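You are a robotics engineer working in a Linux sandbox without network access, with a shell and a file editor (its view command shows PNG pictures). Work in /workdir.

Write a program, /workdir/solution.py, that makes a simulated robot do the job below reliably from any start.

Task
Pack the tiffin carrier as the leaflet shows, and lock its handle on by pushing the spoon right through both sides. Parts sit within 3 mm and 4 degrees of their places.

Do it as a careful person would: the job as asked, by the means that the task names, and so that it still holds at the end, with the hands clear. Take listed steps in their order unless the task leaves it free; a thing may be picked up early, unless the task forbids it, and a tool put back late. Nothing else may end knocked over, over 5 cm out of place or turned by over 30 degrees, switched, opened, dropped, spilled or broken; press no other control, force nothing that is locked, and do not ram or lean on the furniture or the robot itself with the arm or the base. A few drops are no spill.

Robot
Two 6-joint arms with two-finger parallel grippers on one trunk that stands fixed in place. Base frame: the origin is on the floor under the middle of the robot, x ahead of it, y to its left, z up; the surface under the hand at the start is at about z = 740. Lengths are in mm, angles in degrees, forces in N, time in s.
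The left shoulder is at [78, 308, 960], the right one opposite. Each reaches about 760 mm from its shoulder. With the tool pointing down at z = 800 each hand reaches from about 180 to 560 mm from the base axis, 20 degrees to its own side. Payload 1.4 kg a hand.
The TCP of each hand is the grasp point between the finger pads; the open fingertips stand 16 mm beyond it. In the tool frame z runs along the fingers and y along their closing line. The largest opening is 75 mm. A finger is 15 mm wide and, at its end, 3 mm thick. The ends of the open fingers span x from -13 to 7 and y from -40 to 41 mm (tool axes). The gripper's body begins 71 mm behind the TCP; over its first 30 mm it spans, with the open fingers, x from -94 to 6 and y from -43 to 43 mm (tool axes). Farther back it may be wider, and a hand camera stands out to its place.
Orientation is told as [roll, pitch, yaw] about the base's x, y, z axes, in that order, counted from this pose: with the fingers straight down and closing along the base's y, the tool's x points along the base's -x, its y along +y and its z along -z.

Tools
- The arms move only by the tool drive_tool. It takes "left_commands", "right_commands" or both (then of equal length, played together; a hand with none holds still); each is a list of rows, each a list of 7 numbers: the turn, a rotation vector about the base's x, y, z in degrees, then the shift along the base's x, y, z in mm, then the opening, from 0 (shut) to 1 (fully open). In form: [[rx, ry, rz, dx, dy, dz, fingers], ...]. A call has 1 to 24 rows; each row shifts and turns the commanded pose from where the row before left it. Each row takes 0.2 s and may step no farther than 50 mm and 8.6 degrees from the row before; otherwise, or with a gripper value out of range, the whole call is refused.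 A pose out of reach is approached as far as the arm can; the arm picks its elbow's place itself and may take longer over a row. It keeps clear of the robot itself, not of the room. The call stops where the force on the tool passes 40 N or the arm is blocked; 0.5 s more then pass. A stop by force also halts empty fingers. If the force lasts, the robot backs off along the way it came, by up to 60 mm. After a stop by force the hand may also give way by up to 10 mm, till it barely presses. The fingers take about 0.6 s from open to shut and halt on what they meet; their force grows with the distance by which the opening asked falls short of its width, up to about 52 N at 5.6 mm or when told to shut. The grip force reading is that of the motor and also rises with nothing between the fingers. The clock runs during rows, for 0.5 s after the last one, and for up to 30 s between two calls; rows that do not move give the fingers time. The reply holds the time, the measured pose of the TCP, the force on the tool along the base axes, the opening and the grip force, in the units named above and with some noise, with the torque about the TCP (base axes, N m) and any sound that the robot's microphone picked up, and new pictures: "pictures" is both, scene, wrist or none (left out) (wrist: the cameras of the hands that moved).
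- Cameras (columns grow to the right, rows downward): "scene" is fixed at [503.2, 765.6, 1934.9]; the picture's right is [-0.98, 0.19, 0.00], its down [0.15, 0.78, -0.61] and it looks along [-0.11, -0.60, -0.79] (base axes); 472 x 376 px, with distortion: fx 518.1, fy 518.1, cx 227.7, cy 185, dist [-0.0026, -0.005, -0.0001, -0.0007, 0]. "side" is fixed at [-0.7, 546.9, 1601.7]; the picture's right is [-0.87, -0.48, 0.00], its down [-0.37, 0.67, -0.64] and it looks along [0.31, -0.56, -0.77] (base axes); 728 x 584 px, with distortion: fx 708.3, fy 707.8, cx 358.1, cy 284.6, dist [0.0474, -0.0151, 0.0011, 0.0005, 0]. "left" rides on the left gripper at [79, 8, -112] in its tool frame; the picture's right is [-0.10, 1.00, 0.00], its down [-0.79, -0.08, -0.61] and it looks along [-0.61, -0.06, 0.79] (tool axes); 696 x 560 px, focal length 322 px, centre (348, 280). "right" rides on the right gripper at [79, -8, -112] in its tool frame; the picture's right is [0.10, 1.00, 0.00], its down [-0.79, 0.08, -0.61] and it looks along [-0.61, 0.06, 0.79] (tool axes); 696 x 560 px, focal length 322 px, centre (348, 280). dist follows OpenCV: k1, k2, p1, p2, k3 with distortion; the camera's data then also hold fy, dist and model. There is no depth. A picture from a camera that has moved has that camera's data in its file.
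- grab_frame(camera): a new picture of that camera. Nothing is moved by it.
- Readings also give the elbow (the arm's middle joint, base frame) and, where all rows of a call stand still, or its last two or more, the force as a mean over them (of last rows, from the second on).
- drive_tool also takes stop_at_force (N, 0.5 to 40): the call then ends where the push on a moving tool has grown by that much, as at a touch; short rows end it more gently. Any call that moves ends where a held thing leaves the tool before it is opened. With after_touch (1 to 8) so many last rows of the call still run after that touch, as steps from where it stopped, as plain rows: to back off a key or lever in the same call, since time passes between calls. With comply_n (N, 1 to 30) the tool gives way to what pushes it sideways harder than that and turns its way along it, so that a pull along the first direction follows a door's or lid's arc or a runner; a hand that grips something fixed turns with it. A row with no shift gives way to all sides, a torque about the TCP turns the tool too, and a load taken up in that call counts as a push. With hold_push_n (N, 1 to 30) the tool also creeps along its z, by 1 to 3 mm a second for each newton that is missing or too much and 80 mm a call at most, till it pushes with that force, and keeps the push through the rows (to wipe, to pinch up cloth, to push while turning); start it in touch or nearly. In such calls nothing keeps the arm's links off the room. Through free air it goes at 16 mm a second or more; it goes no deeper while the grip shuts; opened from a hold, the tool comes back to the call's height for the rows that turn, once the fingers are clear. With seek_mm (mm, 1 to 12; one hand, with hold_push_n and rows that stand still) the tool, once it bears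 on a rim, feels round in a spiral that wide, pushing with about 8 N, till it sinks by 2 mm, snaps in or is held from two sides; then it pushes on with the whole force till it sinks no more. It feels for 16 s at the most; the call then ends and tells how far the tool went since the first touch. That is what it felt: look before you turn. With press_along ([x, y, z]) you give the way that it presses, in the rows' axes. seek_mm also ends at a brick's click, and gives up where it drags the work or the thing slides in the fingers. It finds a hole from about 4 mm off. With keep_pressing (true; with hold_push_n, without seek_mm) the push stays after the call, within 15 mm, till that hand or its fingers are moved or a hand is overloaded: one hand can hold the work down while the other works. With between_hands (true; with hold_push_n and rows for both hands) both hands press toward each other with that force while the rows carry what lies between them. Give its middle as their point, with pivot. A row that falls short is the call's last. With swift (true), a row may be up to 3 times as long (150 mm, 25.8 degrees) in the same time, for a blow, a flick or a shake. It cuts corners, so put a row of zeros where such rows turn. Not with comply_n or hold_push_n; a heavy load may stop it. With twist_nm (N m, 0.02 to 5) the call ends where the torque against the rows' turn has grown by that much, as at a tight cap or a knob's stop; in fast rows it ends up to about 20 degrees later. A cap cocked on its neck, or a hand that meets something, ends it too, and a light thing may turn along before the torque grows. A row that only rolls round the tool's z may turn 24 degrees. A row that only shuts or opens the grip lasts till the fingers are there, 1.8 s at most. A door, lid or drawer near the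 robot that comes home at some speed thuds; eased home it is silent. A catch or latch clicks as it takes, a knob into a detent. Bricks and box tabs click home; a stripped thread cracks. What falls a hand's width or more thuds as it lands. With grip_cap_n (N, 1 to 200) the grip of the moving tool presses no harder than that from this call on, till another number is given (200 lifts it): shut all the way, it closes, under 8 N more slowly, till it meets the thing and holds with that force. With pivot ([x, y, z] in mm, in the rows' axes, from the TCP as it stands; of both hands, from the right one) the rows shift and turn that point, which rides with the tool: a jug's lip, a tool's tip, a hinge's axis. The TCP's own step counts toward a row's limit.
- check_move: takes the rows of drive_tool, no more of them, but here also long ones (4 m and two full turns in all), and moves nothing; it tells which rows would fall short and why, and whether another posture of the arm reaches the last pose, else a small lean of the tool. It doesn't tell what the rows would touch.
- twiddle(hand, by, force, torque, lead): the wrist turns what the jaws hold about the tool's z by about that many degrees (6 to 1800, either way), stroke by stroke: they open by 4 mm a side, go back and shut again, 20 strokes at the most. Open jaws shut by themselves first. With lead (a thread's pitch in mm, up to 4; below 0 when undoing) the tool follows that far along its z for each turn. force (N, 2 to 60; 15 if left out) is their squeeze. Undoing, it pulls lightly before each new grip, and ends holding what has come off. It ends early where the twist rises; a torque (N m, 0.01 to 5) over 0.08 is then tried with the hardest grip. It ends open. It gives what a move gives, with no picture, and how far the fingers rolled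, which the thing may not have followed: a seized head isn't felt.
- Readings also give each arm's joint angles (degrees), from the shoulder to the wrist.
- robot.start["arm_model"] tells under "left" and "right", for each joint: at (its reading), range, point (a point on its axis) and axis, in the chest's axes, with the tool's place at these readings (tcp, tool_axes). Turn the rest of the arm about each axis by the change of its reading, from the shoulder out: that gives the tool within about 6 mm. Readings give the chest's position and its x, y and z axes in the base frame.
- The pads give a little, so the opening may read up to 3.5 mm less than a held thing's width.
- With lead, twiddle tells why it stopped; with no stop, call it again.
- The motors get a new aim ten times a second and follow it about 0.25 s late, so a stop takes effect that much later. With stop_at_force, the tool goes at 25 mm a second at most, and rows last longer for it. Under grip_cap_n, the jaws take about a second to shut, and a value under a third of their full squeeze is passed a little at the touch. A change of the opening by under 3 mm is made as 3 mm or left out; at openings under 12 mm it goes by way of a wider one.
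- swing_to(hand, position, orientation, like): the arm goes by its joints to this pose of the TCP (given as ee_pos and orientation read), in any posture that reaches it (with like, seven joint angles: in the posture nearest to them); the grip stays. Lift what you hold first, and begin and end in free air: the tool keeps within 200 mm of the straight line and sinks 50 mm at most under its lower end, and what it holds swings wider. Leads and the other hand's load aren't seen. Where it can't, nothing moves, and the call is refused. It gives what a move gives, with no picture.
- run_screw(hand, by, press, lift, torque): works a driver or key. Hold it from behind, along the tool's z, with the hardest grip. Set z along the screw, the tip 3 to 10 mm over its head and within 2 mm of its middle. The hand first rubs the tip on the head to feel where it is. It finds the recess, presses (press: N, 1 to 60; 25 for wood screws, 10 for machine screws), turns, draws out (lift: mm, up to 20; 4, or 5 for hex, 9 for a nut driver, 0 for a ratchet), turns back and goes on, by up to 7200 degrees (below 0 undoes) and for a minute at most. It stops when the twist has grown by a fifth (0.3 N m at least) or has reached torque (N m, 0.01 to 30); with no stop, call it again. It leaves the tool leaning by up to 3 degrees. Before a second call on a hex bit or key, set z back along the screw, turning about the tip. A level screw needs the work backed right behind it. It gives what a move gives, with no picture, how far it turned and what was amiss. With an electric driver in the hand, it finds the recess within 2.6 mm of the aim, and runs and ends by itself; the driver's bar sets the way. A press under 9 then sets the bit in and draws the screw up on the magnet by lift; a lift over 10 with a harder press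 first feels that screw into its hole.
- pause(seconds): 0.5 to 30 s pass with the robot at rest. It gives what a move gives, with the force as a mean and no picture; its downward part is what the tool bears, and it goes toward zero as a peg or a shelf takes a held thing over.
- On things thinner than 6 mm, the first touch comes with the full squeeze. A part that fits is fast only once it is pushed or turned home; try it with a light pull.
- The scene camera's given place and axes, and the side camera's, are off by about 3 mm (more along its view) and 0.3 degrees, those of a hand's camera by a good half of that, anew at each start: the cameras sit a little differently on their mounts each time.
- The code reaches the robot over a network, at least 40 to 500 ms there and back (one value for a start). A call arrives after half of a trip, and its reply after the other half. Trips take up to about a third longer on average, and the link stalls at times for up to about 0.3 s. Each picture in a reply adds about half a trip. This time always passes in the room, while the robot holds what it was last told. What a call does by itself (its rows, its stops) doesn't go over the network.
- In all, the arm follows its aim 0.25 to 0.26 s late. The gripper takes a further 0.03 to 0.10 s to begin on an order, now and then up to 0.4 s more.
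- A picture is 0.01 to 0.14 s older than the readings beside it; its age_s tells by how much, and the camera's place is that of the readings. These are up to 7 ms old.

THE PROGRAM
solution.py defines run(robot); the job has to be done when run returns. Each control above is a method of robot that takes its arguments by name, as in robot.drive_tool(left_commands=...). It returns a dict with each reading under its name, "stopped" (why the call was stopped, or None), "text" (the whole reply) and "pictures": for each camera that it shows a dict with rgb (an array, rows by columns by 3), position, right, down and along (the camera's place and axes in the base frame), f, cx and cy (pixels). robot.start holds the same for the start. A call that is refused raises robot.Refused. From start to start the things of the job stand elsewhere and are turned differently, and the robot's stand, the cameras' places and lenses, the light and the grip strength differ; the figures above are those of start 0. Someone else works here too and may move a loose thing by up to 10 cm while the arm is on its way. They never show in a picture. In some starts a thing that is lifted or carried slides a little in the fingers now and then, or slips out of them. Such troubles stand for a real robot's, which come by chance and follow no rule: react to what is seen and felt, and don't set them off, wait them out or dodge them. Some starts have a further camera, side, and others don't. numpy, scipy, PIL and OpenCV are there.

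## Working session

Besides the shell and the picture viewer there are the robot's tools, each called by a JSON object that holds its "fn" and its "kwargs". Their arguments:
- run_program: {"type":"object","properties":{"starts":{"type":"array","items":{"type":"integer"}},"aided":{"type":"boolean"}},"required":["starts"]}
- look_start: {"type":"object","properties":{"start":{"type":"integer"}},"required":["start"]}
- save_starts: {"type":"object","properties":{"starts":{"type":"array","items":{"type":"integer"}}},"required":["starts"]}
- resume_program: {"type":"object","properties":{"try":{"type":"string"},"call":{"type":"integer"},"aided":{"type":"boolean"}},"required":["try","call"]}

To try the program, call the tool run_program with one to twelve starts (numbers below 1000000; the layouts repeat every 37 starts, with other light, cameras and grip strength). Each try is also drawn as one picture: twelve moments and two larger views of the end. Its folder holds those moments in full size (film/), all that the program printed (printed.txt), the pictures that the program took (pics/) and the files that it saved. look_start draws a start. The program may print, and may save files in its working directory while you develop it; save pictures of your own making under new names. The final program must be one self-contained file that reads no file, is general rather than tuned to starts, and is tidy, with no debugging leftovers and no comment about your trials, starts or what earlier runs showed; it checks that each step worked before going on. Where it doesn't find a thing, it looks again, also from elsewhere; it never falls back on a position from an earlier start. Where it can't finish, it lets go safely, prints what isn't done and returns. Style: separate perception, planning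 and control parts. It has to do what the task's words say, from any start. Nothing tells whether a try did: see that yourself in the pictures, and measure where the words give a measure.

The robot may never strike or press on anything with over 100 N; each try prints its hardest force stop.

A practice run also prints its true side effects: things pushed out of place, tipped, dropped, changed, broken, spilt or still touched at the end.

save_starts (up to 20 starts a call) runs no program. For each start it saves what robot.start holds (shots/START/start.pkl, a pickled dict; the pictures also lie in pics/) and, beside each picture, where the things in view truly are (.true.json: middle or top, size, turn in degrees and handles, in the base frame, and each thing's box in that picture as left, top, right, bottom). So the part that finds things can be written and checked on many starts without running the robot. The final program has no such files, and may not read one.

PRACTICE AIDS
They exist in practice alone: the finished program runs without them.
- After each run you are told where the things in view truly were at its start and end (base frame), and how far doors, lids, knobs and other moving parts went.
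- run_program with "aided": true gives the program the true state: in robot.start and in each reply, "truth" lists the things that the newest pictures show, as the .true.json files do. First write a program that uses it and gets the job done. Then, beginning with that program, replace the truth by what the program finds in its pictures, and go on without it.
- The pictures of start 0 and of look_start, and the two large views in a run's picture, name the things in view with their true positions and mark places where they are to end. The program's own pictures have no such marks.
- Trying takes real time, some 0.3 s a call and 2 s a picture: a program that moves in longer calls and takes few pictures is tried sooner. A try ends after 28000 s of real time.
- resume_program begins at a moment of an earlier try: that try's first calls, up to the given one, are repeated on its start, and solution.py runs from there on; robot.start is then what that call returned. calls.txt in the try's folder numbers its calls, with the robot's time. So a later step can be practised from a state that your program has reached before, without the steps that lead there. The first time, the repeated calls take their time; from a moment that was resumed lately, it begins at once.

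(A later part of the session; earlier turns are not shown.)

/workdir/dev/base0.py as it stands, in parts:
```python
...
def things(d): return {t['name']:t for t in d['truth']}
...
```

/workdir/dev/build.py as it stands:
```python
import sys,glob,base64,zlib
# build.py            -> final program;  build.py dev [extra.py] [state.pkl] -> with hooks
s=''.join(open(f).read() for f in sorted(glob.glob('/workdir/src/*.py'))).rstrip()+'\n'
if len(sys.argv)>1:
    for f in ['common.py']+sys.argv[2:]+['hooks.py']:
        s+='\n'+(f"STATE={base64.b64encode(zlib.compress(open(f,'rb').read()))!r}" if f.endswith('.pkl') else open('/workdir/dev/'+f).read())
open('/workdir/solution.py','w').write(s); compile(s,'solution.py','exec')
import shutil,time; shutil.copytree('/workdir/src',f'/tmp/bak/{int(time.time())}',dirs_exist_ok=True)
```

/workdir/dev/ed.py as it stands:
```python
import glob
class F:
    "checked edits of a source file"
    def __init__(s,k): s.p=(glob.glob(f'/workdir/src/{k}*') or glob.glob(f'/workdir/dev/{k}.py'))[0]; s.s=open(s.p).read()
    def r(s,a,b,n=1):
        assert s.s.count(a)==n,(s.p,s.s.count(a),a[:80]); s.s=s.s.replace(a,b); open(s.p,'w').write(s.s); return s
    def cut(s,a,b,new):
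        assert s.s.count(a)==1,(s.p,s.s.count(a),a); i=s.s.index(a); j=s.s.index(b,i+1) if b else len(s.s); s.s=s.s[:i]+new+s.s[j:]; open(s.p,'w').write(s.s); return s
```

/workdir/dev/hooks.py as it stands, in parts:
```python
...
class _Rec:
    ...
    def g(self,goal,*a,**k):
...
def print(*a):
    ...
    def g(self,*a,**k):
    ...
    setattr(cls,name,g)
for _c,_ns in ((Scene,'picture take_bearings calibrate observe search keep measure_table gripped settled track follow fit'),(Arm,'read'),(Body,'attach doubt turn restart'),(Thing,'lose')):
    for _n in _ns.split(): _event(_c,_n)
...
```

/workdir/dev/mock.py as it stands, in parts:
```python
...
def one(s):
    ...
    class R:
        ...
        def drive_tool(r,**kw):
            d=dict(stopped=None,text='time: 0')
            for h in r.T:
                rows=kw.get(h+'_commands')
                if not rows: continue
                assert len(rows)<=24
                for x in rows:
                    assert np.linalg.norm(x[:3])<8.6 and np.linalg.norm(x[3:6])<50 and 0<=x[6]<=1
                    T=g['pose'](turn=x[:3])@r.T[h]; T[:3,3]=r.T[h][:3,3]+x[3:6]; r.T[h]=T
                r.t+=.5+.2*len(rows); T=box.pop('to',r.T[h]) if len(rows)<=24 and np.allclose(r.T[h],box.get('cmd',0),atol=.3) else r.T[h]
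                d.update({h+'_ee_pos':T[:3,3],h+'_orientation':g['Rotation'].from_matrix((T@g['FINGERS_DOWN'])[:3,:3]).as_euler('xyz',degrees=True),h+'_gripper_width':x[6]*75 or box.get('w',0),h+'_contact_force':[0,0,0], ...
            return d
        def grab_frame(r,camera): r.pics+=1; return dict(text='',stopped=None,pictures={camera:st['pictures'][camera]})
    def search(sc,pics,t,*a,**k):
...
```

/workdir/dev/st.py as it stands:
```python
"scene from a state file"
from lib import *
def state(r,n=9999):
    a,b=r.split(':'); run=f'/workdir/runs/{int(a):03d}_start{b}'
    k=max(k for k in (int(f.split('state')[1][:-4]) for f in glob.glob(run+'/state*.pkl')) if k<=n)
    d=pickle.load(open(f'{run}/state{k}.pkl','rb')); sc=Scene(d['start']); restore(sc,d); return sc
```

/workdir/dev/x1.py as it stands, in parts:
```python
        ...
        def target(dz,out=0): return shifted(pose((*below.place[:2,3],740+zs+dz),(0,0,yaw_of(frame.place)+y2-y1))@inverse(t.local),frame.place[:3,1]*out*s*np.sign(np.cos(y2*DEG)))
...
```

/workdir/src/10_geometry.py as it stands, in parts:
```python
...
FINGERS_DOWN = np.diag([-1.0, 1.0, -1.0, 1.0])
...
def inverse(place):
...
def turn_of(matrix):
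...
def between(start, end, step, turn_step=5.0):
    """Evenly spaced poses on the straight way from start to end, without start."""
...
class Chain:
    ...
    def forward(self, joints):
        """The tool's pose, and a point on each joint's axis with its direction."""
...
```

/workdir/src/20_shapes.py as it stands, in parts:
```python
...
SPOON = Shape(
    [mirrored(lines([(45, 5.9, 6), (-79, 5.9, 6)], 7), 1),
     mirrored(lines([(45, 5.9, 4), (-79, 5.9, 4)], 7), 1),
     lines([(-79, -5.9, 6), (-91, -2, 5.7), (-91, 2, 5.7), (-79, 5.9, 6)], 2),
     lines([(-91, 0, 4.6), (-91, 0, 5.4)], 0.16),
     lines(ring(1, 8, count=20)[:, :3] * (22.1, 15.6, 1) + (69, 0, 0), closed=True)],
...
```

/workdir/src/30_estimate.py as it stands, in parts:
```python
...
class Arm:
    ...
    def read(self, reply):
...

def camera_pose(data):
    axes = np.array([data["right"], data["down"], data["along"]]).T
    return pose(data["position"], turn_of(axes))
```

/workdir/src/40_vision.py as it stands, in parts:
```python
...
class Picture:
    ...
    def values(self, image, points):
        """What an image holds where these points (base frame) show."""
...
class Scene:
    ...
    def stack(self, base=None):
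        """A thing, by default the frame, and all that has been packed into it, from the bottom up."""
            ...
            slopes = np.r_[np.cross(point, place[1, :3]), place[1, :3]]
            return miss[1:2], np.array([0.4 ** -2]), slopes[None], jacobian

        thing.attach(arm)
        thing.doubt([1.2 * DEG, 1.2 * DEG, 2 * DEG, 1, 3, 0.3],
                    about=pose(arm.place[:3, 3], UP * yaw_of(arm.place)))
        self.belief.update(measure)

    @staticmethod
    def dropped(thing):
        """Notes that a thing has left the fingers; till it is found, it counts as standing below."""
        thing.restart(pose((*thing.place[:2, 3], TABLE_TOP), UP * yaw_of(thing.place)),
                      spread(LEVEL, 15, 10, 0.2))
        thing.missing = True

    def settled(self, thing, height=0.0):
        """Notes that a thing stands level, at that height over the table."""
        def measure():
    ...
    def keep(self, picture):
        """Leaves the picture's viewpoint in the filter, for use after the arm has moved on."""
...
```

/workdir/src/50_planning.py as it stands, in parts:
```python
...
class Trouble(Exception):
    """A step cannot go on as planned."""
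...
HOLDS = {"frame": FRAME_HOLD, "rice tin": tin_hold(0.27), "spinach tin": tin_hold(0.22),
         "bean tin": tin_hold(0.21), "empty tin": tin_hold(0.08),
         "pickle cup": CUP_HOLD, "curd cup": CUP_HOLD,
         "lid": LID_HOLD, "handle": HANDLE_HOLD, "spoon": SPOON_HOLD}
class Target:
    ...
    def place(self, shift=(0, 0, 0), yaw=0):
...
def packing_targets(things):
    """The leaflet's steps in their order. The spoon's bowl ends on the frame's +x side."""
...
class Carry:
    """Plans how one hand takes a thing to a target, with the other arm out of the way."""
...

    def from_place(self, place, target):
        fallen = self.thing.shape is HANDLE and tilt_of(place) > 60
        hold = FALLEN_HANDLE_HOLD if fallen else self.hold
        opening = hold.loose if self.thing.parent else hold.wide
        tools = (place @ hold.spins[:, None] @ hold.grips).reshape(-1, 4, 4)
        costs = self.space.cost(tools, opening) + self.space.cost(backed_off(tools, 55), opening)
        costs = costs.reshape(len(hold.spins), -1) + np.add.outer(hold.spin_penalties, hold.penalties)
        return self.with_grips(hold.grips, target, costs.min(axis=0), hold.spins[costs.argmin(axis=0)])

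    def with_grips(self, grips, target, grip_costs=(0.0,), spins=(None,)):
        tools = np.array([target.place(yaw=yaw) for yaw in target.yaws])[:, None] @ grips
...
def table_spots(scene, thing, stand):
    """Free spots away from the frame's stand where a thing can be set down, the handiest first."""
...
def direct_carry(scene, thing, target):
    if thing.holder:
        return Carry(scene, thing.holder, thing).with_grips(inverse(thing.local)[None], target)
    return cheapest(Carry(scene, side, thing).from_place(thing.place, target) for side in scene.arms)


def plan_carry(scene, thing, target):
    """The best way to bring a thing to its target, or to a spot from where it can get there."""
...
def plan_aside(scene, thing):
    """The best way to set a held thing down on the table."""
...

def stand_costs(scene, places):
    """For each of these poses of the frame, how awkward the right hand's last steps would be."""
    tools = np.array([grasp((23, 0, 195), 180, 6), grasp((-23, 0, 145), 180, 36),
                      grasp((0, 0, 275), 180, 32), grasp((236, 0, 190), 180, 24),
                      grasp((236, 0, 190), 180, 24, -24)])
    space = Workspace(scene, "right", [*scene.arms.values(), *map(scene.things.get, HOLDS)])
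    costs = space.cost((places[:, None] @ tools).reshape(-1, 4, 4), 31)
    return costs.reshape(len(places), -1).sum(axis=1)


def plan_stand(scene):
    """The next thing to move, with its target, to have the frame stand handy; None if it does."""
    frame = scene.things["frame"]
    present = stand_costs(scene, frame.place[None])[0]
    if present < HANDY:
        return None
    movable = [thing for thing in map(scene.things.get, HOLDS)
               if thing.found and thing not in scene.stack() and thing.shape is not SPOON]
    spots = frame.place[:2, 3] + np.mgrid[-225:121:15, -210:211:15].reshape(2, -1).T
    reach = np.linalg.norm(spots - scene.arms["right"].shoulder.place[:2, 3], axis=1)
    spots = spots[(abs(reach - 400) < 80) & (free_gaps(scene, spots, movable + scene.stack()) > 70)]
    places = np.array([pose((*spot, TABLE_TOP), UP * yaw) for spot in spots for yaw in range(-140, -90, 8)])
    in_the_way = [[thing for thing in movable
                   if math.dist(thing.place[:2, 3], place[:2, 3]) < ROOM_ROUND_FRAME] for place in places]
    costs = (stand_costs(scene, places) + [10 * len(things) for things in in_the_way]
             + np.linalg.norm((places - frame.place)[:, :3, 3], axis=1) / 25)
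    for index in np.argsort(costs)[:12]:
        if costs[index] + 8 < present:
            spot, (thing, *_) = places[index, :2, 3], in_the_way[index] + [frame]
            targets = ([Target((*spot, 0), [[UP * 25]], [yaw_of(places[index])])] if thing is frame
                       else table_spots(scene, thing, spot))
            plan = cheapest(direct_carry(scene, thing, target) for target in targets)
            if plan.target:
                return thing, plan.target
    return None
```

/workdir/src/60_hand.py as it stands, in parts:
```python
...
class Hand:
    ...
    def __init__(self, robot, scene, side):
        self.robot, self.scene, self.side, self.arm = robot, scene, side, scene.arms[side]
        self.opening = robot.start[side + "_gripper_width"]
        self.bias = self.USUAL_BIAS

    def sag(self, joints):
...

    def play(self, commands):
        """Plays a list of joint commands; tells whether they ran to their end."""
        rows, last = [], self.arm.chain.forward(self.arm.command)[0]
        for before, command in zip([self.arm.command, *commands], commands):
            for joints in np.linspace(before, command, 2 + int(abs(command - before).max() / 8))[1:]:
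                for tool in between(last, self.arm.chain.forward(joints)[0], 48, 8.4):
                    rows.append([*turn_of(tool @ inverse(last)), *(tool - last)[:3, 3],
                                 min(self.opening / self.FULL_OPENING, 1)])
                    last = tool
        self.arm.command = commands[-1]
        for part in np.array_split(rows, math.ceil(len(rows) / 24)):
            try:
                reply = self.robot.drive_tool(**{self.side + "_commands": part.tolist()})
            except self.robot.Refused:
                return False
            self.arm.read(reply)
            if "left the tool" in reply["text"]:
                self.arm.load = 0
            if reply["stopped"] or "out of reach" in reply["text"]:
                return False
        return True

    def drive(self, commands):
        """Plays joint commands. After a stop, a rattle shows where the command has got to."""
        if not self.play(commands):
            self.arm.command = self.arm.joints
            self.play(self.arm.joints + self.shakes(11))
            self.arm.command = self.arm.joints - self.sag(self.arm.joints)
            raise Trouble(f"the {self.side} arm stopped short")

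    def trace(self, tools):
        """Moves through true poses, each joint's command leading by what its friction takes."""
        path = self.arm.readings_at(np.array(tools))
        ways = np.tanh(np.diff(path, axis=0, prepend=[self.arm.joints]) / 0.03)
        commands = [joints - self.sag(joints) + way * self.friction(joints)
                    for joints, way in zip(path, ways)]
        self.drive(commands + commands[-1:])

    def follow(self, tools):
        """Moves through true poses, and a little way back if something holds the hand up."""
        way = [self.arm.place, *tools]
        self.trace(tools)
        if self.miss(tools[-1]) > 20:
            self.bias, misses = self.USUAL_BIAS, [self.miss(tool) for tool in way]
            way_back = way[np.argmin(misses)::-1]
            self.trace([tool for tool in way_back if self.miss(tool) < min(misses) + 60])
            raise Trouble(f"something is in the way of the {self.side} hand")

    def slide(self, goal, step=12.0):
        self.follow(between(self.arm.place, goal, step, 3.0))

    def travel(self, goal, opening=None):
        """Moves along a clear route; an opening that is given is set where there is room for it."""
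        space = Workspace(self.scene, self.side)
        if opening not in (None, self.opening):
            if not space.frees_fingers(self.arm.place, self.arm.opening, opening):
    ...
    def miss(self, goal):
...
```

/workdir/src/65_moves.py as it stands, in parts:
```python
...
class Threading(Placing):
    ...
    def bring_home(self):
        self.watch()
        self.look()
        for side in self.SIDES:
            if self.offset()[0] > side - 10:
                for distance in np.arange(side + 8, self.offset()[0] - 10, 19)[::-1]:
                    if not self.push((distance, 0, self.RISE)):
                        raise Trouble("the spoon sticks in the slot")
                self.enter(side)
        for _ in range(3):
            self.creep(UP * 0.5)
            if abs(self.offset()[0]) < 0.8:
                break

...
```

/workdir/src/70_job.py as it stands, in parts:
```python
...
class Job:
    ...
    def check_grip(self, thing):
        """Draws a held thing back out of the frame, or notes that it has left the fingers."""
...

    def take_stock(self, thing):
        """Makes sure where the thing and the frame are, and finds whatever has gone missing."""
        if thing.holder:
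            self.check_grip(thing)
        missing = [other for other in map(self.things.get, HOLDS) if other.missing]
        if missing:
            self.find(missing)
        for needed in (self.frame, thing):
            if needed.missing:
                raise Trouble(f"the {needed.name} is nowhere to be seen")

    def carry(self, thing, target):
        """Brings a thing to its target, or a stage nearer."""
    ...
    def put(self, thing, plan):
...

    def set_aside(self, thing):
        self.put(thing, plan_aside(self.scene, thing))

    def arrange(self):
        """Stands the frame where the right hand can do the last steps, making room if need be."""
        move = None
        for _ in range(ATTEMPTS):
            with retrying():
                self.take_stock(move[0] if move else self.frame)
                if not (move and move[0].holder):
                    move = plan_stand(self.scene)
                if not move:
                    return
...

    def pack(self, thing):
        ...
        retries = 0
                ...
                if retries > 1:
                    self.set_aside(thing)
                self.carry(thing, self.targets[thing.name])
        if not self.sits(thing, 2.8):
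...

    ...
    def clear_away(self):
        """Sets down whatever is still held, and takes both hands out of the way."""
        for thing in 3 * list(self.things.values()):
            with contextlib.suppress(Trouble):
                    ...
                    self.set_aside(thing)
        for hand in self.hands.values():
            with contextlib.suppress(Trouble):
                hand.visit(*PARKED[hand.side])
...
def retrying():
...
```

{"fn": "resume_program", "kwargs": {"try": "022_start101", "call": 438, "aided": true}}

```text
start 101: the program ran to its end; ended at 1106 s after 97 calls; force stops 0; side effects: none; picture: runs/023_start101/film.png
truly, at the start (base frame, mm): tiffin frame middle [418.0, -100.0, 846.0], turned -93.0 degrees; rice tin middle [287.0, 131.0, 762.0], turned 74.0 degrees; spinach tin middle [253.0, -217.0, 762.0], turned -87.0 degrees; bean tin middle [466.0, 54.0, 762.0], turned 20.0 degrees; empty tin middle [400.0, -275.0, 762.0], turned -85.0 degrees; curd cup middle [240.0, -352.0, 753.0], turned 68.0 degrees; pickle cup middle [539.0, -362.0, 753.0], turned -96.0 degrees; tiffin lid middle [207.0, -35.0, 753.0], turned 117.0 degrees; tiffin handle middle [500.0, 166.0, 774.0], turned -173.0 degrees; locking spoon middle [536.0, -230.0, 760.0], turned -89.0 degrees; spoon rest middle [536.0, -217.0, 750.0], turned -89.0 degrees; tiffin leaflet middle [681.0, -116.0, 873.0], turned -91.0 degrees
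truly, at the end (base frame, mm): tiffin frame middle [418.0, -100.0, 846.0], turned -93.0 degrees; rice tin middle [419.0, -101.0, 770.0], turned 100.0 degrees; spinach tin middle [419.0, -101.0, 809.0], turned 90.0 degrees; bean tin middle [420.0, -102.0, 848.0], turned 1.0 degrees; empty tin middle [419.0, -101.0, 887.0], turned -62.0 degrees; curd cup middle [420.0, -78.0, 885.0], turned 134.0 degrees; pickle cup middle [419.0, -125.0, 885.0], turned 92.0 degrees; tiffin lid middle [419.0, -101.0, 917.0], turned -99.0 degrees; tiffin handle middle [418.0, -101.0, 954.0], turned 88.0 degrees; locking spoon middle [418.0, -118.0, 931.0], turned -93.0 degrees; spoon rest middle [536.0, -217.0, 750.0], turned -89.0 degrees
```

```bash
cd /workdir; dev/lg 23:101 0 14; (cd dev; python3 th.py 023); dev/lq 23:101 30 99 | cut -c1-200 | grep -v "look l"
```

```text
 1 rattle [1 2 -5 12 5 -2] [-0.1 0.2 -0.1]
 2 rattle [-18 3 -2 19 -1 -20] [0.9 1.5 -0.6]
 4 rattle [138 118 107 95 122 109] [-11.7 -1.4 -20.1]
 5 SWING [-0 -0.1 0.1 0.1 -0 0] 898.7 time: 898.7 left_ee_pos: [392 -82.3 981.7] left_orientation: [-5 -47.7 -54.1] left_contact_force: [1 0.3 -0.5] left_torque: [0.02 0.
 6 rattle [20 15 -9 23 8 -15] [-1.3 -0.8 -1.2]
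 7 rattle [17 -4 26 -17 23 -5] [-0.9 -0.3 -1]
 8 rattle [-1 -3 41 -49 7 -9] [0.5 0.2 -1.5]
 9 rattle [32 12 0 -29 0 15] [-0.4 2.2 0]
 11 rattle [122 74 138 76 118 100] [-4.8 -2.6 -12.2]
 12 SWING [0 -0 0 0 0 0] 920.5 time: 920.5 left_ee_pos: [403.2 -81.9 1002.1] left_orientation: [-3.8 -51.2 -55.4] left_contact_force: [-1.1 0 -0.9] left_torque: [-0.02 -0
 13 rattle [-3 1 0 18 -6 1] [-0.4 -0.4 -0.5]
 14 rattle [-13 -14 20 -24 -4 -1] [0.4 -0.3 -0.2]
 14 PLAN spoon right 27 direct yaw 0 tilt 24 way [150 0 0] cpu 0.1
23:101 -92
30 look r fram 61 hand 72 spoo 66  e [167.2 -0.5 190] t0.4 true [167.2 0.8 190] t1 yaw -0/0 31 R [0.1 -0.5 -0.1] 32 travel l[0.5 -1.5 2.4]
34 look r fram 65 hand 69 spoo 67  e [168.8 -0.1 190.3] t0.6 true [167.1 1.7 190] t1 yaw 0/0 35 R [0.4 -1.1 0.4] 36 R [0.3 0.2 -0.3] 37 R [-0.2 0.2 0.3] 38 R [-0.6 0.7 -0.5]
40 look r fram 70 hand 67 spoo 67  e [157.7 -0.5 191.8] t0.8 true [157.2 1.2 192] t1 yaw -0.3/0 41 R [0.3 -0.5 0.2]
43 look r fram 64 hand 65 spoo 66  e [157.8 -0.2 193.1] t0.3 true [156.2 1.2 193] t1 yaw 0.3/1 44 R [0.2 -0.5 -0.2]
46 look r fram 71 hand 64 spoo 63  e [158 1 192.9] t0.3 true [157.1 2.2 193] t1 yaw 0.1/1 47 R [-0.8 -0.4 -0.3] 48 R [-0.5 -0.7 -0] 49 R [-0.9 0.1 -0.6] 50 R [-0.2 -1.3 -0.4]
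52 look r fram 73 hand 59 spoo 66  e [140.7 0.4 192.4] t0.5 true [139.1 1.3 193] t1 yaw -0.3/0 53 R [-0.9 -1 0.5]
55 look r fram 70 hand 59 spoo 67  e [121.7 -0.1 192.4] t0.5 true [121.1 1.3 193] t1 yaw -0.6/0 56 R [-0.8 -1.2 0.4]
58 look r fram 70 hand 62 spoo 74  e [102.7 -0.1 193] t0.3 true [103.1 1.4 193] t1 yaw -0.3/0 59 R [-0.8 -0.8 0.5]
61 look r fram 72 hand 67 spoo 73  e [83.6 -0.3 193.4] t0.4 true [83 1.3 194] t1 yaw -0/1 62 R [-0.1 -1.1 0.2]
64 look r fram 69 hand 71 spoo 70  e [64.5 0.6 192.1] t0.5 true [64 1.4 193] t1 yaw -0.3/0 65 R [-0.4 -0.5 0.5]
67 look r fram 72 hand 76 spoo 71  e [44.4 0.1 193.5] t0.1 true [44 1.3 194] t1 yaw -0.2/1 68 R [-1.1 0.1 0.6] 69 R [-0.6 0.4 1.5] 70 R [-0.3 2.2 -1.3] 71 R [0.1 0.1 0.8]
73 look r fram 72 hand 79 spoo 72  e [40.3 0.6 192.4] t0.6 true [40 1.1 193] t1 yaw 0.1/1 74 R [-0 -0.5 -1] 75 R [-0.4 -1 0.5]
77 look r fram 73 hand 76 spoo 68  e [40.4 0.6 192.9] t0.3 true [41 1.1 194] t1 yaw -0.3/0 78 R [0.1 0.4 0.4]
80 look r fram 73 hand 77 spoo 69  e [40.3 0.3 192.7] t0.2 true [40 1.1 194] t1 yaw 0.1/1 81 R [-0.9 0.4 1.3] 82 R [-1 1.2 0.4] 83 R [-0.3 0.4 0.2] 84 R [-0.1 0.4 0.6]
86 look r fram 72 hand 75 spoo 64  e [23.8 0.2 193] t0.5 true [24 1.3 194] t1 yaw -0.1/0 87 R [-0.9 1.1 0.9]
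89 look r fram 72 hand 75 spoo 61  e [17.7 0 191.1] t0.1 true [18 0.9 192] t1 yaw -0.2/0 90 fingers r 45 -> 45.2 0 91 slide r[1.1 -0.3 2.6]
92 look r fram 69 lid 70 hand 59 spoo 83  93 fingers r 75 -> 74.9 0.1 94 travel r[-1.5 0.9 0.7]
95 look r fram 66 lid 77 hand 60 spoo 77  e [18.1 1 191] t0.7 true [18 0.9 191] t0 yaw -0.8/0
95 SITS True [1.1 0.9 0.2] spoon est [18.1 0.9 191.2] t0 true [18 0.9 191] t0 yaw -0.7/0
95 DONE spoon t 1097.8 96 travel l[-1.8 -2.3 -1.3] 97 travel r[1.1 -0.8 1.6] 97 END sim 1105.9 real 210 
```

```bash
cd /workdir && cat > /tmp/e.py <<'E'
import sys; sys.path.insert(0,'/workdir/dev')
from ed import F
F('30').r('''def camera_pose(data):''','''def told_pose(place):
    """A tool pose in the form in which the robot tells and takes it."""
    angles = Rotation.from_matrix((place @ FINGERS_DOWN)[:3, :3]).as_euler("xyz", degrees=True)
    return {"position": place[:3, 3].tolist(), "orientation": angles.tolist()}


def camera_pose(data):''')
F('60').cut('''    def play(self, commands):''','''    def trace(self''','''    def drive(self, commands):
        """Plays a list of joint commands."""
        rows, last = [], self.arm.chain.forward(self.arm.command)[0]
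        for before, command in zip([self.arm.command, *commands], commands):
            for joints in np.linspace(before, command, 2 + int(abs(command - before).max() / 8))[1:]:
                for tool in between(last, self.arm.chain.forward(joints)[0], 48, 8.4):
                    rows.append([*turn_of(tool @ inverse(last)), *(tool - last)[:3, 3],
                                 min(self.opening / self.FULL_OPENING, 1)])
                    last = tool
        self.arm.command = commands[-1]
        for part in np.array_split(rows, math.ceil(len(rows) / 24)):
            try:
                reply = self.robot.drive_tool(**{self.side + "_commands": part.tolist()})
            except self.robot.Refused:
                raise self.halted("was refused a move") from None
            self.arm.read(reply)
            if "left the tool" in reply["text"]:
                self.arm.load = 0
                raise self.halted("lost its hold")
            if reply["stopped"] or "out of reach" in reply["text"]:
                raise self.halted("stopped short")

    def halted(self, reason):
        """A halt leaves both arms' commands in doubt, so they are set to where the arms stand."""
        self.bias = self.USUAL_BIAS
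        for side, arm in self.scene.arms.items():
            arm.command = arm.joints
            with contextlib.suppress(self.robot.Refused):
                arm.read(self.robot.swing_to(hand=side, like=np.insert(arm.joints, 2, 0).tolist(),
                                             **told_pose(arm.chain.forward(arm.joints)[0])))
        return Trouble(f"the {self.side} hand {reason}")

''').r('''            self.bias, misses = self.USUAL_BIAS, [self.miss(tool) for tool in way]''','''            misses = [self.miss(tool) for tool in way]''').r('''raise Trouble(f"something is in the way of the {self.side} hand")''','''raise self.halted("met something on its way")''').r('''                self.bias = self.USUAL_BIAS
                raise Trouble(f"something holds the {self.side} hand back")''','''                raise self.halted("is held back by something")''')
F('50').r('''    def from_place(self, place, target):
        fallen''','''    def grips_at(self, place):
        """For the thing at that place: its grips, what each costs, and the best spin of each."""
        fallen''').r('''        return self.with_grips(hold.grips, target, costs.min(axis=0), hold.spins[costs.argmin(axis=0)])

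    def with_grips(self, grips, target, grip_costs''','''        return hold.grips, costs.min(axis=0), hold.spins[costs.argmin(axis=0)]

    def from_place(self, place, target):
        return self.with_grips(target, *self.grips_at(place))

    def with_grips(self, target, grips, grip_costs''').r('with_grips(inverse(thing.local)[None], target)','with_grips(target, inverse(thing.local)[None])').r('''def stand_costs(scene''','''def movable_things(scene):
    return [thing for thing in map(scene.things.get, HOLDS)
            if thing.found and thing not in scene.stack() and thing.shape is not SPOON]


def can_grip(scene, thing):
    return thing.holder or any(Carry(scene, side, thing).grips_at(thing.place)[1].min() < np.inf
                               for side in scene.arms)


def plan_clearing(scene, thing):
    """A neighbour that keeps the hands from a thing, with a spot to move it to."""
    for other in sorted(movable_things(scene),
                        key=lambda other: math.dist(other.place[:3, 3], thing.place[:3, 3]))[:5]:
        for spot in table_spots(scene, other, scene.things["frame"].place[:2, 3]):
            stands, other.local = other.local, spot.place()
            helps, other.local = can_grip(scene, thing), stands
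            if helps and direct_carry(scene, other, spot).target:
                return other, spot
    raise Trouble(f"no hand can get at the {thing.name}")


def stand_costs(scene''').r('''    movable = [thing for thing in map(scene.things.get, HOLDS)
               if thing.found and thing not in scene.stack() and thing.shape is not SPOON]
''','''    movable = movable_things(scene)
''')
F('70').r('''        if thing.holder:
            self.check_grip(thing)
        missing =''','''        self.free_hands(keep=thing)
        missing =''').r('''    def take_stock(self, thing):''','''    def free_hands(self, keep=None):
        """Checks what the hands hold, and sets it down unless it is the thing to keep."""
        for thing in self.things.values():
            if isinstance(thing.parent, Arm):
                self.check_grip(thing)
                if thing.holder and thing is not keep:
                    self.put(thing, plan_aside(self.scene, thing))

    def take_stock(self, thing):''').cut('''    def set_aside(self''','''    def arrange''','').r('''                    self.set_aside(thing)
                self.carry(thing, self.targets''','''                    self.free_hands()
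                if not can_grip(self.scene, thing):
                    self.carry(*plan_clearing(self.scene, thing))
                self.carry(thing, self.targets''').cut('''        for thing in 3 * list''','''        for hand in self.hands.values():
            with''','''        for _ in range(3):
            with retrying():
                self.free_hands()
''')
F('mock').r('''        def grab_frame(r,camera)''','''        def swing_to(r,hand,position,orientation,like):
            d={'stopped':None,'text':'time: 0',hand+'_ee_pos':position,hand+'_orientation':orientation,hand+'_gripper_width':box.get('o'+hand,75)}; r.T[hand]=g['read_pose'](d,hand); return d
        def grab_frame(r,camera)''').r("'time':round(r.t)})","'time':round(r.t)}); box['o'+h]=d[h+'_gripper_width']")
F('hooks').r("gripped settled","gripped settled dropped")
F('40').r('''    @staticmethod
    def dropped(thing):''','''    def dropped(self, thing):''')
E
python3 /tmp/e.py && cat > /tmp/a.py <<'E'
import sys,time; sys.path.insert(0,'/workdir/dev')
from st import *
sc=state('22:107'); t=sc.things['bean tin']; print(can_grip(sc,t)); t0=time.time(); o,s=plan_clearing(sc,t); print(o.name,s.offset,time.time()-t0)
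p=plan_carry(sc,t,packing_targets(sc.things)['bean tin']); print(p.cost,p.target.offset,time.time()-t0)
E
python3 /tmp/a.py; sed -n '/def dropped/,/missing = True/p' src/40*
```

```text
True
bean tin (np.float64(405.0), np.float64(90.0), 0) 0.22072386741638184
79.46798709904007 [  0.00   0.00  86.00] 4.3466269969940186
    def dropped(self, thing):
        """Notes that a thing has left the fingers; till it is found, it counts as standing below."""
        thing.restart(pose((*thing.place[:2, 3], TABLE_TOP), UP * yaw_of(thing.place)),
                      spread(LEVEL, 15, 10, 0.2))
        thing.missing = True
```

```bash
cd /workdir && python3 dev/build.py dev && timeout 250 python3 dev/mock.py 21 5
```

```text
21 cpu17 sim498 p145 fr:r20 ri:l35 sp:r27 be:l31 em:r20 pi:r62> pi:r32 cu:r32 li:r19 ha:r39 sp:r27 
5 cpu16 sim520 p145 li:r25 fr:l28 ri:l29 sp:r26 be:l24 em:r21 pi:r36 cu:r43 li:r26 ha:l27 sp:r41 
```

{"fn": "run_program", "kwargs": {"starts": [92,98,106,91,108,107,110,111,112,113,114,115], "aided": true}}

```text
start 92: the program ran to its end; ended at 1244 s after 614 calls; force stops 0; side effects: none; picture: runs/024_start92/film.png
truly, at the start (base frame, mm): tiffin frame middle [402.0, -17.0, 846.0], turned -92.0 degrees; rice tin middle [269.0, 224.0, 762.0], turned -7.0 degrees; spinach tin middle [256.0, -87.0, 762.0], turned 167.0 degrees; bean tin middle [400.0, 178.0, 762.0], turned -91.0 degrees; empty tin middle [404.0, -175.0, 762.0], turned -85.0 degrees; curd cup middle [244.0, -310.0, 753.0], turned 171.0 degrees; pickle cup middle [490.0, -307.0, 753.0], turned 75.0 degrees; tiffin lid middle [264.0, 71.0, 753.0], turned 98.0 degrees; tiffin handle middle [656.0, 233.0, 774.0], turned 151.0 degrees; locking spoon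 middle [529.0, -135.0, 760.0], turned -92.0 degrees; spoon rest middle [529.0, -123.0, 750.0], turned -92.0 degrees; tiffin leaflet middle [675.0, -85.0, 873.0], turned -89.0 degrees
truly, at the end (base frame, mm): tiffin frame middle [400.0, -15.0, 846.0], turned -91.0 degrees; rice tin middle [400.0, -14.0, 770.0], turned -68.0 degrees; spinach tin middle [401.0, -14.0, 809.0], turned -104.0 degrees; bean tin middle [400.0, -14.0, 848.0], turned -136.0 degrees; empty tin middle [400.0, -13.0, 887.0], turned -92.0 degrees; curd cup middle [400.0, 8.0, 885.0], turned -17.0 degrees; pickle cup middle [400.0, -38.0, 885.0], turned 164.0 degrees; tiffin lid middle [401.0, -13.0, 917.0], turned 72.0 degrees; tiffin handle middle [400.0, -14.0, 954.0], turned 89.0 degrees; locking spoon middle [399.0, -31.0, 931.0], turned -92.0 degrees; spoon rest middle [529.0, -123.0, 750.0], turned -92.0 degrees
The carrier is packed and its handle is locked on.

start 98: the program ran to its end; ended at 1005 s after 493 calls; force stops 0; side effects: none; picture: runs/024_start98/film.png
truly, at the start (base frame, mm): tiffin frame middle [510.0, -62.0, 846.0], turned -80.0 degrees; rice tin middle [366.0, 211.0, 762.0], turned -147.0 degrees; spinach tin middle [391.0, -280.0, 762.0], turned 110.0 degrees; bean tin middle [534.0, 84.0, 762.0], turned -84.0 degrees; empty tin middle [573.0, -373.0, 762.0], turned 21.0 degrees; curd cup middle [518.0, -248.0, 753.0], turned 38.0 degrees; pickle cup middle [403.0, -401.0, 753.0], turned -88.0 degrees; tiffin lid middle [340.0, -23.0, 753.0], turned -90.0 degrees; tiffin handle middle [522.0, 225.0, 774.0], turned 41.0 degrees; locking spoon middle [615.0, -181.0, 760.0], turned -87.0 degrees; spoon rest middle [614.0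, -169.0, 750.0], turned -87.0 degrees
truly, at the end (base frame, mm): tiffin frame middle [450.0, -109.0, 846.0], turned -132.0 degrees; rice tin middle [450.0, -109.0, 770.0], turned 162.0 degrees; spinach tin middle [450.0, -109.0, 809.0], turned 116.0 degrees; bean tin middle [450.0, -109.0, 848.0], turned -112.0 degrees; empty tin middle [450.0, -109.0, 887.0], turned 43.0 degrees; curd cup middle [467.0, -91.0, 885.0], turned 66.0 degrees; pickle cup middle [434.0, -129.0, 885.0], turned -34.0 degrees; tiffin lid middle [451.0, -109.0, 917.0], turned -113.0 degrees; tiffin handle middle [451.0, -108.0, 954.0], turned 49.0 degrees; locking spoon middle [439.0, -121.0, 931.0], turned -131.0 degrees
The carrier is packed and its handle is locked on.

start 106: the program ran to its end; ended at 1063 s after 447 calls; force stops 0; side effects: none; picture: runs/024_start106/film.png
truly, at the start (base frame, mm): tiffin frame middle [420.0, -167.0, 846.0], turned 86.0 degrees; rice tin middle [282.0, 155.0, 762.0], turned -142.0 degrees; spinach tin middle [258.0, -252.0, 762.0], turned 166.0 degrees; bean tin middle [447.0, 25.0, 762.0], turned -87.0 degrees; empty tin middle [534.0, -406.0, 762.0], turned 107.0 degrees; curd cup middle [405.0, -300.0, 753.0], turned -13.0 degrees; pickle cup middle [232.0, -128.0, 753.0], turned 72.0 degrees; tiffin lid middle [294.0, -12.0, 753.0], turned -56.0 degrees; tiffin handle middle [506.0, 164.0, 774.0], turned 159.0 degrees; locking spoon middle [522.0, -211.0, 760.0], turned -87.0 degrees; spoon rest middle [522.0, -199.0, 750.0], turned -87.0 degrees; tiffin leaflet middle [666.0, -103.0, 873.0], turned -90.0 degrees
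truly, at the end (base frame, mm): tiffin frame middle [393.0, -118.0, 846.0], turned 90.0 degrees; rice tin middle [392.0, -118.0, 770.0], turned -112.0 degrees; spinach tin middle [393.0, -118.0, 809.0], turned -14.0 degrees; bean tin middle [393.0, -118.0, 848.0], turned -93.0 degrees; empty tin middle [393.0, -117.0, 887.0], turned -119.0 degrees; curd cup middle [393.0, -94.0, 885.0], turned 75.0 degrees; pickle cup middle [393.0, -142.0, 885.0], turned 103.0 degrees; tiffin lid middle [393.0, -117.0, 917.0], turned -110.0 degrees; tiffin handle middle [393.0, -119.0, 954.0], turned 91.0 degrees; locking spoon middle [520.0, -235.0, 766.0], turned -75.0 degrees; spoon rest middle [523.0, -198.0, 750.0], turned -87.0 degrees
Stopped: the spoon would not go into its place. Not done: sp

start 91: the program ran to its end; ended at 836 s after 425 calls; force stops 0; side effects: none; picture: runs/024_start91/film.png
truly, at the start (base frame, mm): tiffin frame middle [398.0, -142.0, 846.0], turned 99.0 degrees; rice tin middle [242.0, 148.0, 762.0], turned -91.0 degrees; spinach tin middle [238.0, -213.0, 762.0], turned 154.0 degrees; bean tin middle [485.0, 54.0, 762.0], turned -7.0 degrees; empty tin middle [409.0, -286.0, 762.0], turned -96.0 degrees; curd cup middle [530.0, -421.0, 753.0], turned 15.0 degrees; pickle cup middle [335.0, -465.0, 753.0], turned 49.0 degrees; tiffin lid middle [249.0, -65.0, 753.0], turned -92.0 degrees; tiffin handle middle [365.0, 76.0, 774.0], turned -106.0 degrees; locking spoon middle [510.0, -230.0, 760.0], turned -90.0 degrees; spoon rest middle [510.0, -218.0, 750.0], turned -90.0 degrees; tiffin leaflet middle [672.0, -82.0, 873.0], turned -90.0 degrees
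truly, at the end (base frame, mm): tiffin frame middle [395.0, -141.0, 846.0], turned 55.0 degrees; rice tin middle [396.0, -140.0, 770.0], turned -105.0 degrees; spinach tin middle [395.0, -140.0, 809.0], turned -149.0 degrees; bean tin middle [395.0, -139.0, 848.0], turned -25.0 degrees; empty tin middle [395.0, -139.0, 887.0], turned -70.0 degrees; curd cup middle [408.0, -120.0, 885.0], turned 76.0 degrees; pickle cup middle [382.0, -160.0, 885.0], turned 85.0 degrees; tiffin lid middle [395.0, -140.0, 917.0], turned -166.0 degrees; tiffin handle middle [396.0, -140.0, 954.0], turned -125.0 degrees; locking spoon middle [387.0, -153.0, 931.0], turned -126.0 degrees; spoon rest middle [510.0, -218.0, 750.0], turned -90.0 degrees
The carrier is packed and its handle is locked on.

start 108: the program ran to its end; ended at 1080 s after 502 calls; force stops 0; side effects: none; picture: runs/024_start108/film.png
truly, at the start (base frame, mm): tiffin frame middle [394.0, -3.0, 846.0], turned 162.0 degrees; rice tin middle [280.0, 223.0, 762.0], turned -115.0 degrees; spinach tin middle [316.0, -175.0, 762.0], turned -58.0 degrees; bean tin middle [489.0, 158.0, 762.0], turned -93.0 degrees; empty tin middle [490.0, -302.0, 762.0], turned -9.0 degrees; curd cup middle [194.0, -266.0, 753.0], turned 12.0 degrees; pickle cup middle [382.0, -294.0, 753.0], turned -6.0 degrees; tiffin lid middle [243.0, 21.0, 753.0], turned 10.0 degrees; tiffin handle middle [433.0, 286.0, 774.0], turned -1.0 degrees; locking spoon middle [522.0, -131.0, 760.0], turned -89.0 degrees; spoon rest middle [522.0, -119.0, 750.0], turned -89.0 degrees; tiffin leaflet middle [664.0, -22.0, 873.0], turned -90.0 degrees
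truly, at the end (base frame, mm): tiffin frame middle [379.0, -18.0, 846.0], turned -116.0 degrees; rice tin middle [379.0, -18.0, 770.0], turned -169.0 degrees; spinach tin middle [378.0, -18.0, 809.0], turned -73.0 degrees; bean tin middle [378.0, -18.0, 848.0], turned -140.0 degrees; empty tin middle [378.0, -17.0, 887.0], turned 29.0 degrees; pickle cup middle [368.0, -39.0, 885.0], turned 60.0 degrees; tiffin lid middle [379.0, -17.0, 917.0], turned -37.0 degrees; tiffin handle middle [379.0, -18.0, 954.0], turned 63.0 degrees; locking spoon middle [370.0, -34.0, 931.0], turned -117.0 degrees; spoon rest middle [522.0, -119.0, 750.0], turned -89.0 degrees
The carrier is packed and its handle is locked on.

start 107: the program ran to its end; ended at 1262 s after 582 calls; force stops 0; side effects: none; picture: runs/024_start107/film.png
truly, at the start (base frame, mm): tiffin frame middle [476.0, -126.0, 846.0], turned -93.0 degrees; rice tin middle [358.0, 109.0, 762.0], turned -77.0 degrees; spinach tin middle [312.0, -326.0, 762.0], turned 101.0 degrees; bean tin middle [683.0, 86.0, 762.0], turned 119.0 degrees; empty tin middle [466.0, -367.0, 762.0], turned 115.0 degrees; curd cup middle [358.0, -165.0, 753.0], turned -46.0 degrees; pickle cup middle [338.0, -474.0, 753.0], turned 68.0 degrees; tiffin lid middle [322.0, -39.0, 753.0], turned 167.0 degrees; tiffin handle middle [534.0, 128.0, 774.0], turned -106.0 degrees; locking spoon middle [575.0, -224.0, 760.0], turned -91.0 degrees; spoon rest middle [575.0, -212.0, 750.0], turned -91.0 degrees
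truly, at the end (base frame, mm): tiffin frame middle [480.0, -221.0, 846.0], turned -140.0 degrees; rice tin middle [480.0, -221.0, 770.0], turned -28.0 degrees; spinach tin middle [479.0, -221.0, 809.0], turned -117.0 degrees; bean tin middle [479.0, -222.0, 848.0], turned 101.0 degrees; empty tin middle [480.0, -221.0, 887.0], turned 85.0 degrees; curd cup middle [497.0, -205.0, 885.0], turned 34.0 degrees; pickle cup middle [461.0, -236.0, 885.0], turned -171.0 degrees; tiffin lid middle [480.0, -220.0, 917.0], turned 122.0 degrees; tiffin handle middle [481.0, -220.0, 954.0], turned -140.0 degrees; locking spoon middle [466.0, -231.0, 931.0], turned -140.0 degrees; spoon rest middle [575.0, -212.0, 750.0], turned -91.0 degrees
The carrier is packed and its handle is locked on.

start 110: the program ran to its end; ended at 969 s after 457 calls; force stops 0; side effects: none; picture: runs/024_start110/film.png
truly, at the start (base frame, mm): tiffin frame middle [453.0, -67.0, 846.0], turned 6.0 degrees; rice tin middle [389.0, 252.0, 762.0], turned 56.0 degrees; spinach tin middle [296.0, -69.0, 762.0], turned 125.0 degrees; bean tin middle [494.0, 95.0, 762.0], turned 2.0 degrees; empty tin middle [402.0, -250.0, 762.0], turned -68.0 degrees; curd cup middle [271.0, -224.0, 753.0], turned -133.0 degrees; pickle cup middle [280.0, -308.0, 753.0], turned 54.0 degrees; tiffin lid middle [293.0, 100.0, 753.0], turned -85.0 degrees; tiffin handle middle [662.0, 221.0, 774.0], turned -156.0 degrees; locking spoon middle [552.0, -176.0, 760.0], turned -92.0 degrees; spoon rest middle [553.0, -164.0, 750.0], turned -92.0 degrees
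truly, at the end (base frame, mm): tiffin frame middle [455.0, -66.0, 846.0], turned 5.0 degrees; rice tin middle [454.0, -66.0, 770.0], turned 81.0 degrees; spinach tin middle [454.0, -66.0, 809.0], turned -6.0 degrees; bean tin middle [455.0, -67.0, 848.0], turned 2.0 degrees; empty tin middle [454.0, -66.0, 887.0], turned -88.0 degrees; curd cup middle [478.0, -63.0, 885.0], turned 141.0 degrees; pickle cup middle [431.0, -69.0, 885.0], turned 140.0 degrees; tiffin lid middle [454.0, -66.0, 917.0], turned -131.0 degrees; tiffin handle middle [455.0, -66.0, 954.0], turned -175.0 degrees; locking spoon middle [438.0, -69.0, 931.0], turned -175.0 degrees; spoon rest middle [553.0, -164.0, 750.0], turned -92.0 degrees
The carrier is packed and its handle is locked on.

start 111: the program ran to its end; ended at 977 s after 509 calls; force stops 0; side effects: none; picture: runs/024_start111/film.png
truly, at the start (base frame, mm): tiffin frame middle [461.0, -24.0, 846.0], turned -72.0 degrees; rice tin middle [339.0, 236.0, 762.0], turned 9.0 degrees; spinach tin middle [288.0, -172.0, 762.0], turned -125.0 degrees; bean tin middle [493.0, 150.0, 762.0], turned -170.0 degrees; empty tin middle [447.0, -229.0, 762.0], turned -160.0 degrees; curd cup middle [474.0, -352.0, 753.0], turned -3.0 degrees; pickle cup middle [400.0, -355.0, 753.0], turned 122.0 degrees; tiffin lid middle [307.0, 43.0, 753.0], turned 166.0 degrees; tiffin handle middle [521.0, 250.0, 774.0], turned 178.0 degrees; locking spoon middle [570.0, -127.0, 760.0], turned -90.0 degrees; spoon rest middle [570.0, -115.0, 750.0], turned -90.0 degrees; tiffin leaflet middle [709.0, -32.0, 873.0], turned -91.0 degrees
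truly, at the end (base frame, mm): tiffin frame middle [402.0, -54.0, 846.0], turned -123.0 degrees; rice tin middle [402.0, -53.0, 770.0], turned -145.0 degrees; spinach tin middle [401.0, -52.0, 809.0], turned -128.0 degrees; bean tin middle [402.0, -53.0, 848.0], turned 142.0 degrees; empty tin middle [402.0, -52.0, 887.0], turned -124.0 degrees; curd cup middle [415.0, -33.0, 885.0], turned 140.0 degrees; pickle cup middle [388.0, -73.0, 885.0], turned 179.0 degrees; tiffin lid middle [402.0, -53.0, 917.0], turned 143.0 degrees; tiffin handle middle [402.0, -53.0, 954.0], turned -124.0 degrees; locking spoon middle [393.0, -66.0, 931.0], turned -124.0 degrees
The carrier is packed and its handle is locked on.

start 112: the program ran to its end; ended at 1153 s after 597 calls; force stops 0; side effects: none; picture: runs/024_start112/film.png
truly, at the start (base frame, mm): tiffin frame middle [448.0, -23.0, 846.0], turned -83.0 degrees; rice tin middle [329.0, 270.0, 762.0], turned 15.0 degrees; spinach tin middle [304.0, -93.0, 762.0], turned -104.0 degrees; bean tin middle [477.0, 145.0, 762.0], turned 9.0 degrees; empty tin middle [345.0, -234.0, 762.0], turned -87.0 degrees; curd cup middle [287.0, -335.0, 753.0], turned -58.0 degrees; pickle cup middle [444.0, -374.0, 753.0], turned 57.0 degrees; tiffin lid middle [302.0, 107.0, 753.0], turned -105.0 degrees; tiffin handle middle [568.0, 269.0, 774.0], turned 172.0 degrees; locking spoon middle [517.0, -200.0, 760.0], turned -119.0 degrees; spoon rest middle [523.0, -189.0, 750.0], turned -119.0 degrees
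truly, at the end (base frame, mm): tiffin frame middle [433.0, -84.0, 846.0], turned -131.0 degrees; rice tin middle [434.0, -84.0, 770.0], turned -162.0 degrees; spinach tin middle [435.0, -84.0, 809.0], turned -118.0 degrees; bean tin middle [434.0, -85.0, 848.0], turned -39.0 degrees; empty tin middle [434.0, -84.0, 887.0], turned -124.0 degrees; curd cup middle [449.0, -66.0, 885.0], turned 70.0 degrees; pickle cup middle [418.0, -102.0, 885.0], turned -155.0 degrees; tiffin lid middle [435.0, -83.0, 917.0], turned -137.0 degrees; tiffin handle middle [434.0, -84.0, 954.0], turned -131.0 degrees; locking spoon middle [423.0, -96.0, 931.0], turned -131.0 degrees; spoon rest middle [523.0, -189.0, 750.0], turned -119.0 degrees
The carrier is packed and its handle is locked on.

start 113: the program ran to its end; ended at 1570 s after 679 calls; force stops 0; side effects: none; picture: runs/024_start113/film.png
truly, at the start (base frame, mm): tiffin frame middle [467.0, -58.0, 846.0], turned -92.0 degrees; rice tin middle [337.0, 154.0, 762.0], turned 116.0 degrees; spinach tin middle [316.0, -274.0, 762.0], turned -73.0 degrees; bean tin middle [514.0, 109.0, 762.0], turned 34.0 degrees; empty tin middle [461.0, -263.0, 762.0], turned -86.0 degrees; curd cup middle [568.0, -331.0, 753.0], turned -63.0 degrees; pickle cup middle [473.0, -405.0, 753.0], turned -38.0 degrees; tiffin lid middle [316.0, -19.0, 753.0], turned -92.0 degrees; tiffin handle middle [533.0, 218.0, 774.0], turned -179.0 degrees; locking spoon middle [563.0, -182.0, 760.0], turned -89.0 degrees; spoon rest middle [562.0, -170.0, 750.0], turned -89.0 degrees; tiffin leaflet middle [715.0, -143.0, 873.0], turned -91.0 degrees
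truly, at the end (base frame, mm): tiffin frame middle [444.0, -91.0, 846.0], turned -128.0 degrees; rice tin middle [445.0, -91.0, 770.0], turned 27.0 degrees; spinach tin middle [445.0, -91.0, 809.0], turned 44.0 degrees; bean tin middle [445.0, -91.0, 848.0], turned 8.0 degrees; empty tin middle [445.0, -91.0, 887.0], turned -100.0 degrees; curd cup middle [459.0, -73.0, 885.0], turned -4.0 degrees; pickle cup middle [430.0, -111.0, 885.0], turned 0.0 degrees; tiffin lid middle [444.0, -91.0, 917.0], turned -119.0 degrees; tiffin handle middle [445.0, -90.0, 954.0], turned -128.0 degrees; locking spoon middle [434.0, -104.0, 931.0], turned -127.0 degrees; spoon rest middle [562.0, -170.0, 750.0], turned -89.0 degrees
The carrier is packed and its handle is locked on.

start 114: the program ran to its end; ended at 998 s after 487 calls; force stops 0; side effects: none; picture: runs/024_start114/film.png
truly, at the start (base frame, mm): tiffin frame middle [403.0, -142.0, 846.0], turned -95.0 degrees; rice tin middle [295.0, 145.0, 762.0], turned -6.0 degrees; spinach tin middle [247.0, -231.0, 762.0], turned -94.0 degrees; bean tin middle [490.0, 27.0, 762.0], turned -65.0 degrees; empty tin middle [486.0, -413.0, 762.0], turned 144.0 degrees; curd cup middle [236.0, -398.0, 753.0], turned -87.0 degrees; pickle cup middle [291.0, -109.0, 753.0], turned 81.0 degrees; tiffin lid middle [275.0, 4.0, 753.0], turned -88.0 degrees; tiffin handle middle [640.0, 170.0, 774.0], turned 25.0 degrees; locking spoon middle [530.0, -217.0, 760.0], turned -100.0 degrees; spoon rest middle [532.0, -205.0, 750.0], turned -100.0 degrees; tiffin leaflet middle [680.0, -155.0, 873.0], turned -91.0 degrees
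truly, at the end (base frame, mm): tiffin frame middle [413.0, -89.0, 846.0], turned -98.0 degrees; rice tin middle [414.0, -89.0, 770.0], turned 42.0 degrees; spinach tin middle [413.0, -90.0, 809.0], turned 67.0 degrees; bean tin middle [413.0, -90.0, 848.0], turned -39.0 degrees; empty tin middle [414.0, -89.0, 887.0], turned -144.0 degrees; curd cup middle [417.0, -64.0, 885.0], turned 97.0 degrees; pickle cup middle [410.0, -113.0, 885.0], turned 73.0 degrees; tiffin lid middle [414.0, -89.0, 917.0], turned -111.0 degrees; tiffin handle middle [414.0, -89.0, 954.0], turned -98.0 degrees; locking spoon middle [411.0, -107.0, 931.0], turned -97.0 degrees; spoon rest middle [532.0, -205.0, 750.0], turned -100.0 degrees
The carrier is packed and its handle is locked on.

start 115: the program ran to its end; ended at 955 s after 470 calls; force stops 0; side effects: none; picture: runs/024_start115/film.png
truly, at the start (base frame, mm): tiffin frame middle [399.0, -22.0, 846.0], turned -89.0 degrees; rice tin middle [264.0, 231.0, 762.0], turned -70.0 degrees; spinach tin middle [260.0, -108.0, 762.0], turned -85.0 degrees; bean tin middle [505.0, 113.0, 762.0], turned -97.0 degrees; empty tin middle [425.0, -167.0, 762.0], turned -88.0 degrees; curd cup middle [219.0, -277.0, 753.0], turned -73.0 degrees; pickle cup middle [304.0, -203.0, 753.0], turned 91.0 degrees; tiffin lid middle [260.0, 84.0, 753.0], turned -78.0 degrees; tiffin handle middle [448.0, 239.0, 774.0], turned 30.0 degrees; locking spoon middle [544.0, -165.0, 760.0], turned -88.0 degrees; spoon rest middle [544.0, -153.0, 750.0], turned -88.0 degrees; tiffin leaflet middle [679.0, -41.0, 873.0], turned -91.0 degrees
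truly, at the end (base frame, mm): tiffin frame middle [400.0, -21.0, 846.0], turned -89.0 degrees; rice tin middle [401.0, -20.0, 770.0], turned -59.0 degrees; spinach tin middle [400.0, -20.0, 809.0], turned 8.0 degrees; bean tin middle [401.0, -20.0, 848.0], turned -89.0 degrees; empty tin middle [402.0, -20.0, 887.0], turned -83.0 degrees; curd cup middle [401.0, 5.0, 885.0], turned -105.0 degrees; pickle cup middle [403.0, -43.0, 885.0], turned 83.0 degrees; tiffin lid middle [401.0, -20.0, 917.0], turned -112.0 degrees; tiffin handle middle [401.0, -20.0, 954.0], turned -88.0 degrees; locking spoon middle [401.0, -39.0, 931.0], turned -87.0 degrees; spoon rest middle [544.0, -153.0, 750.0], turned -88.0 degrees
The carrier is packed and its handle is locked on.
```

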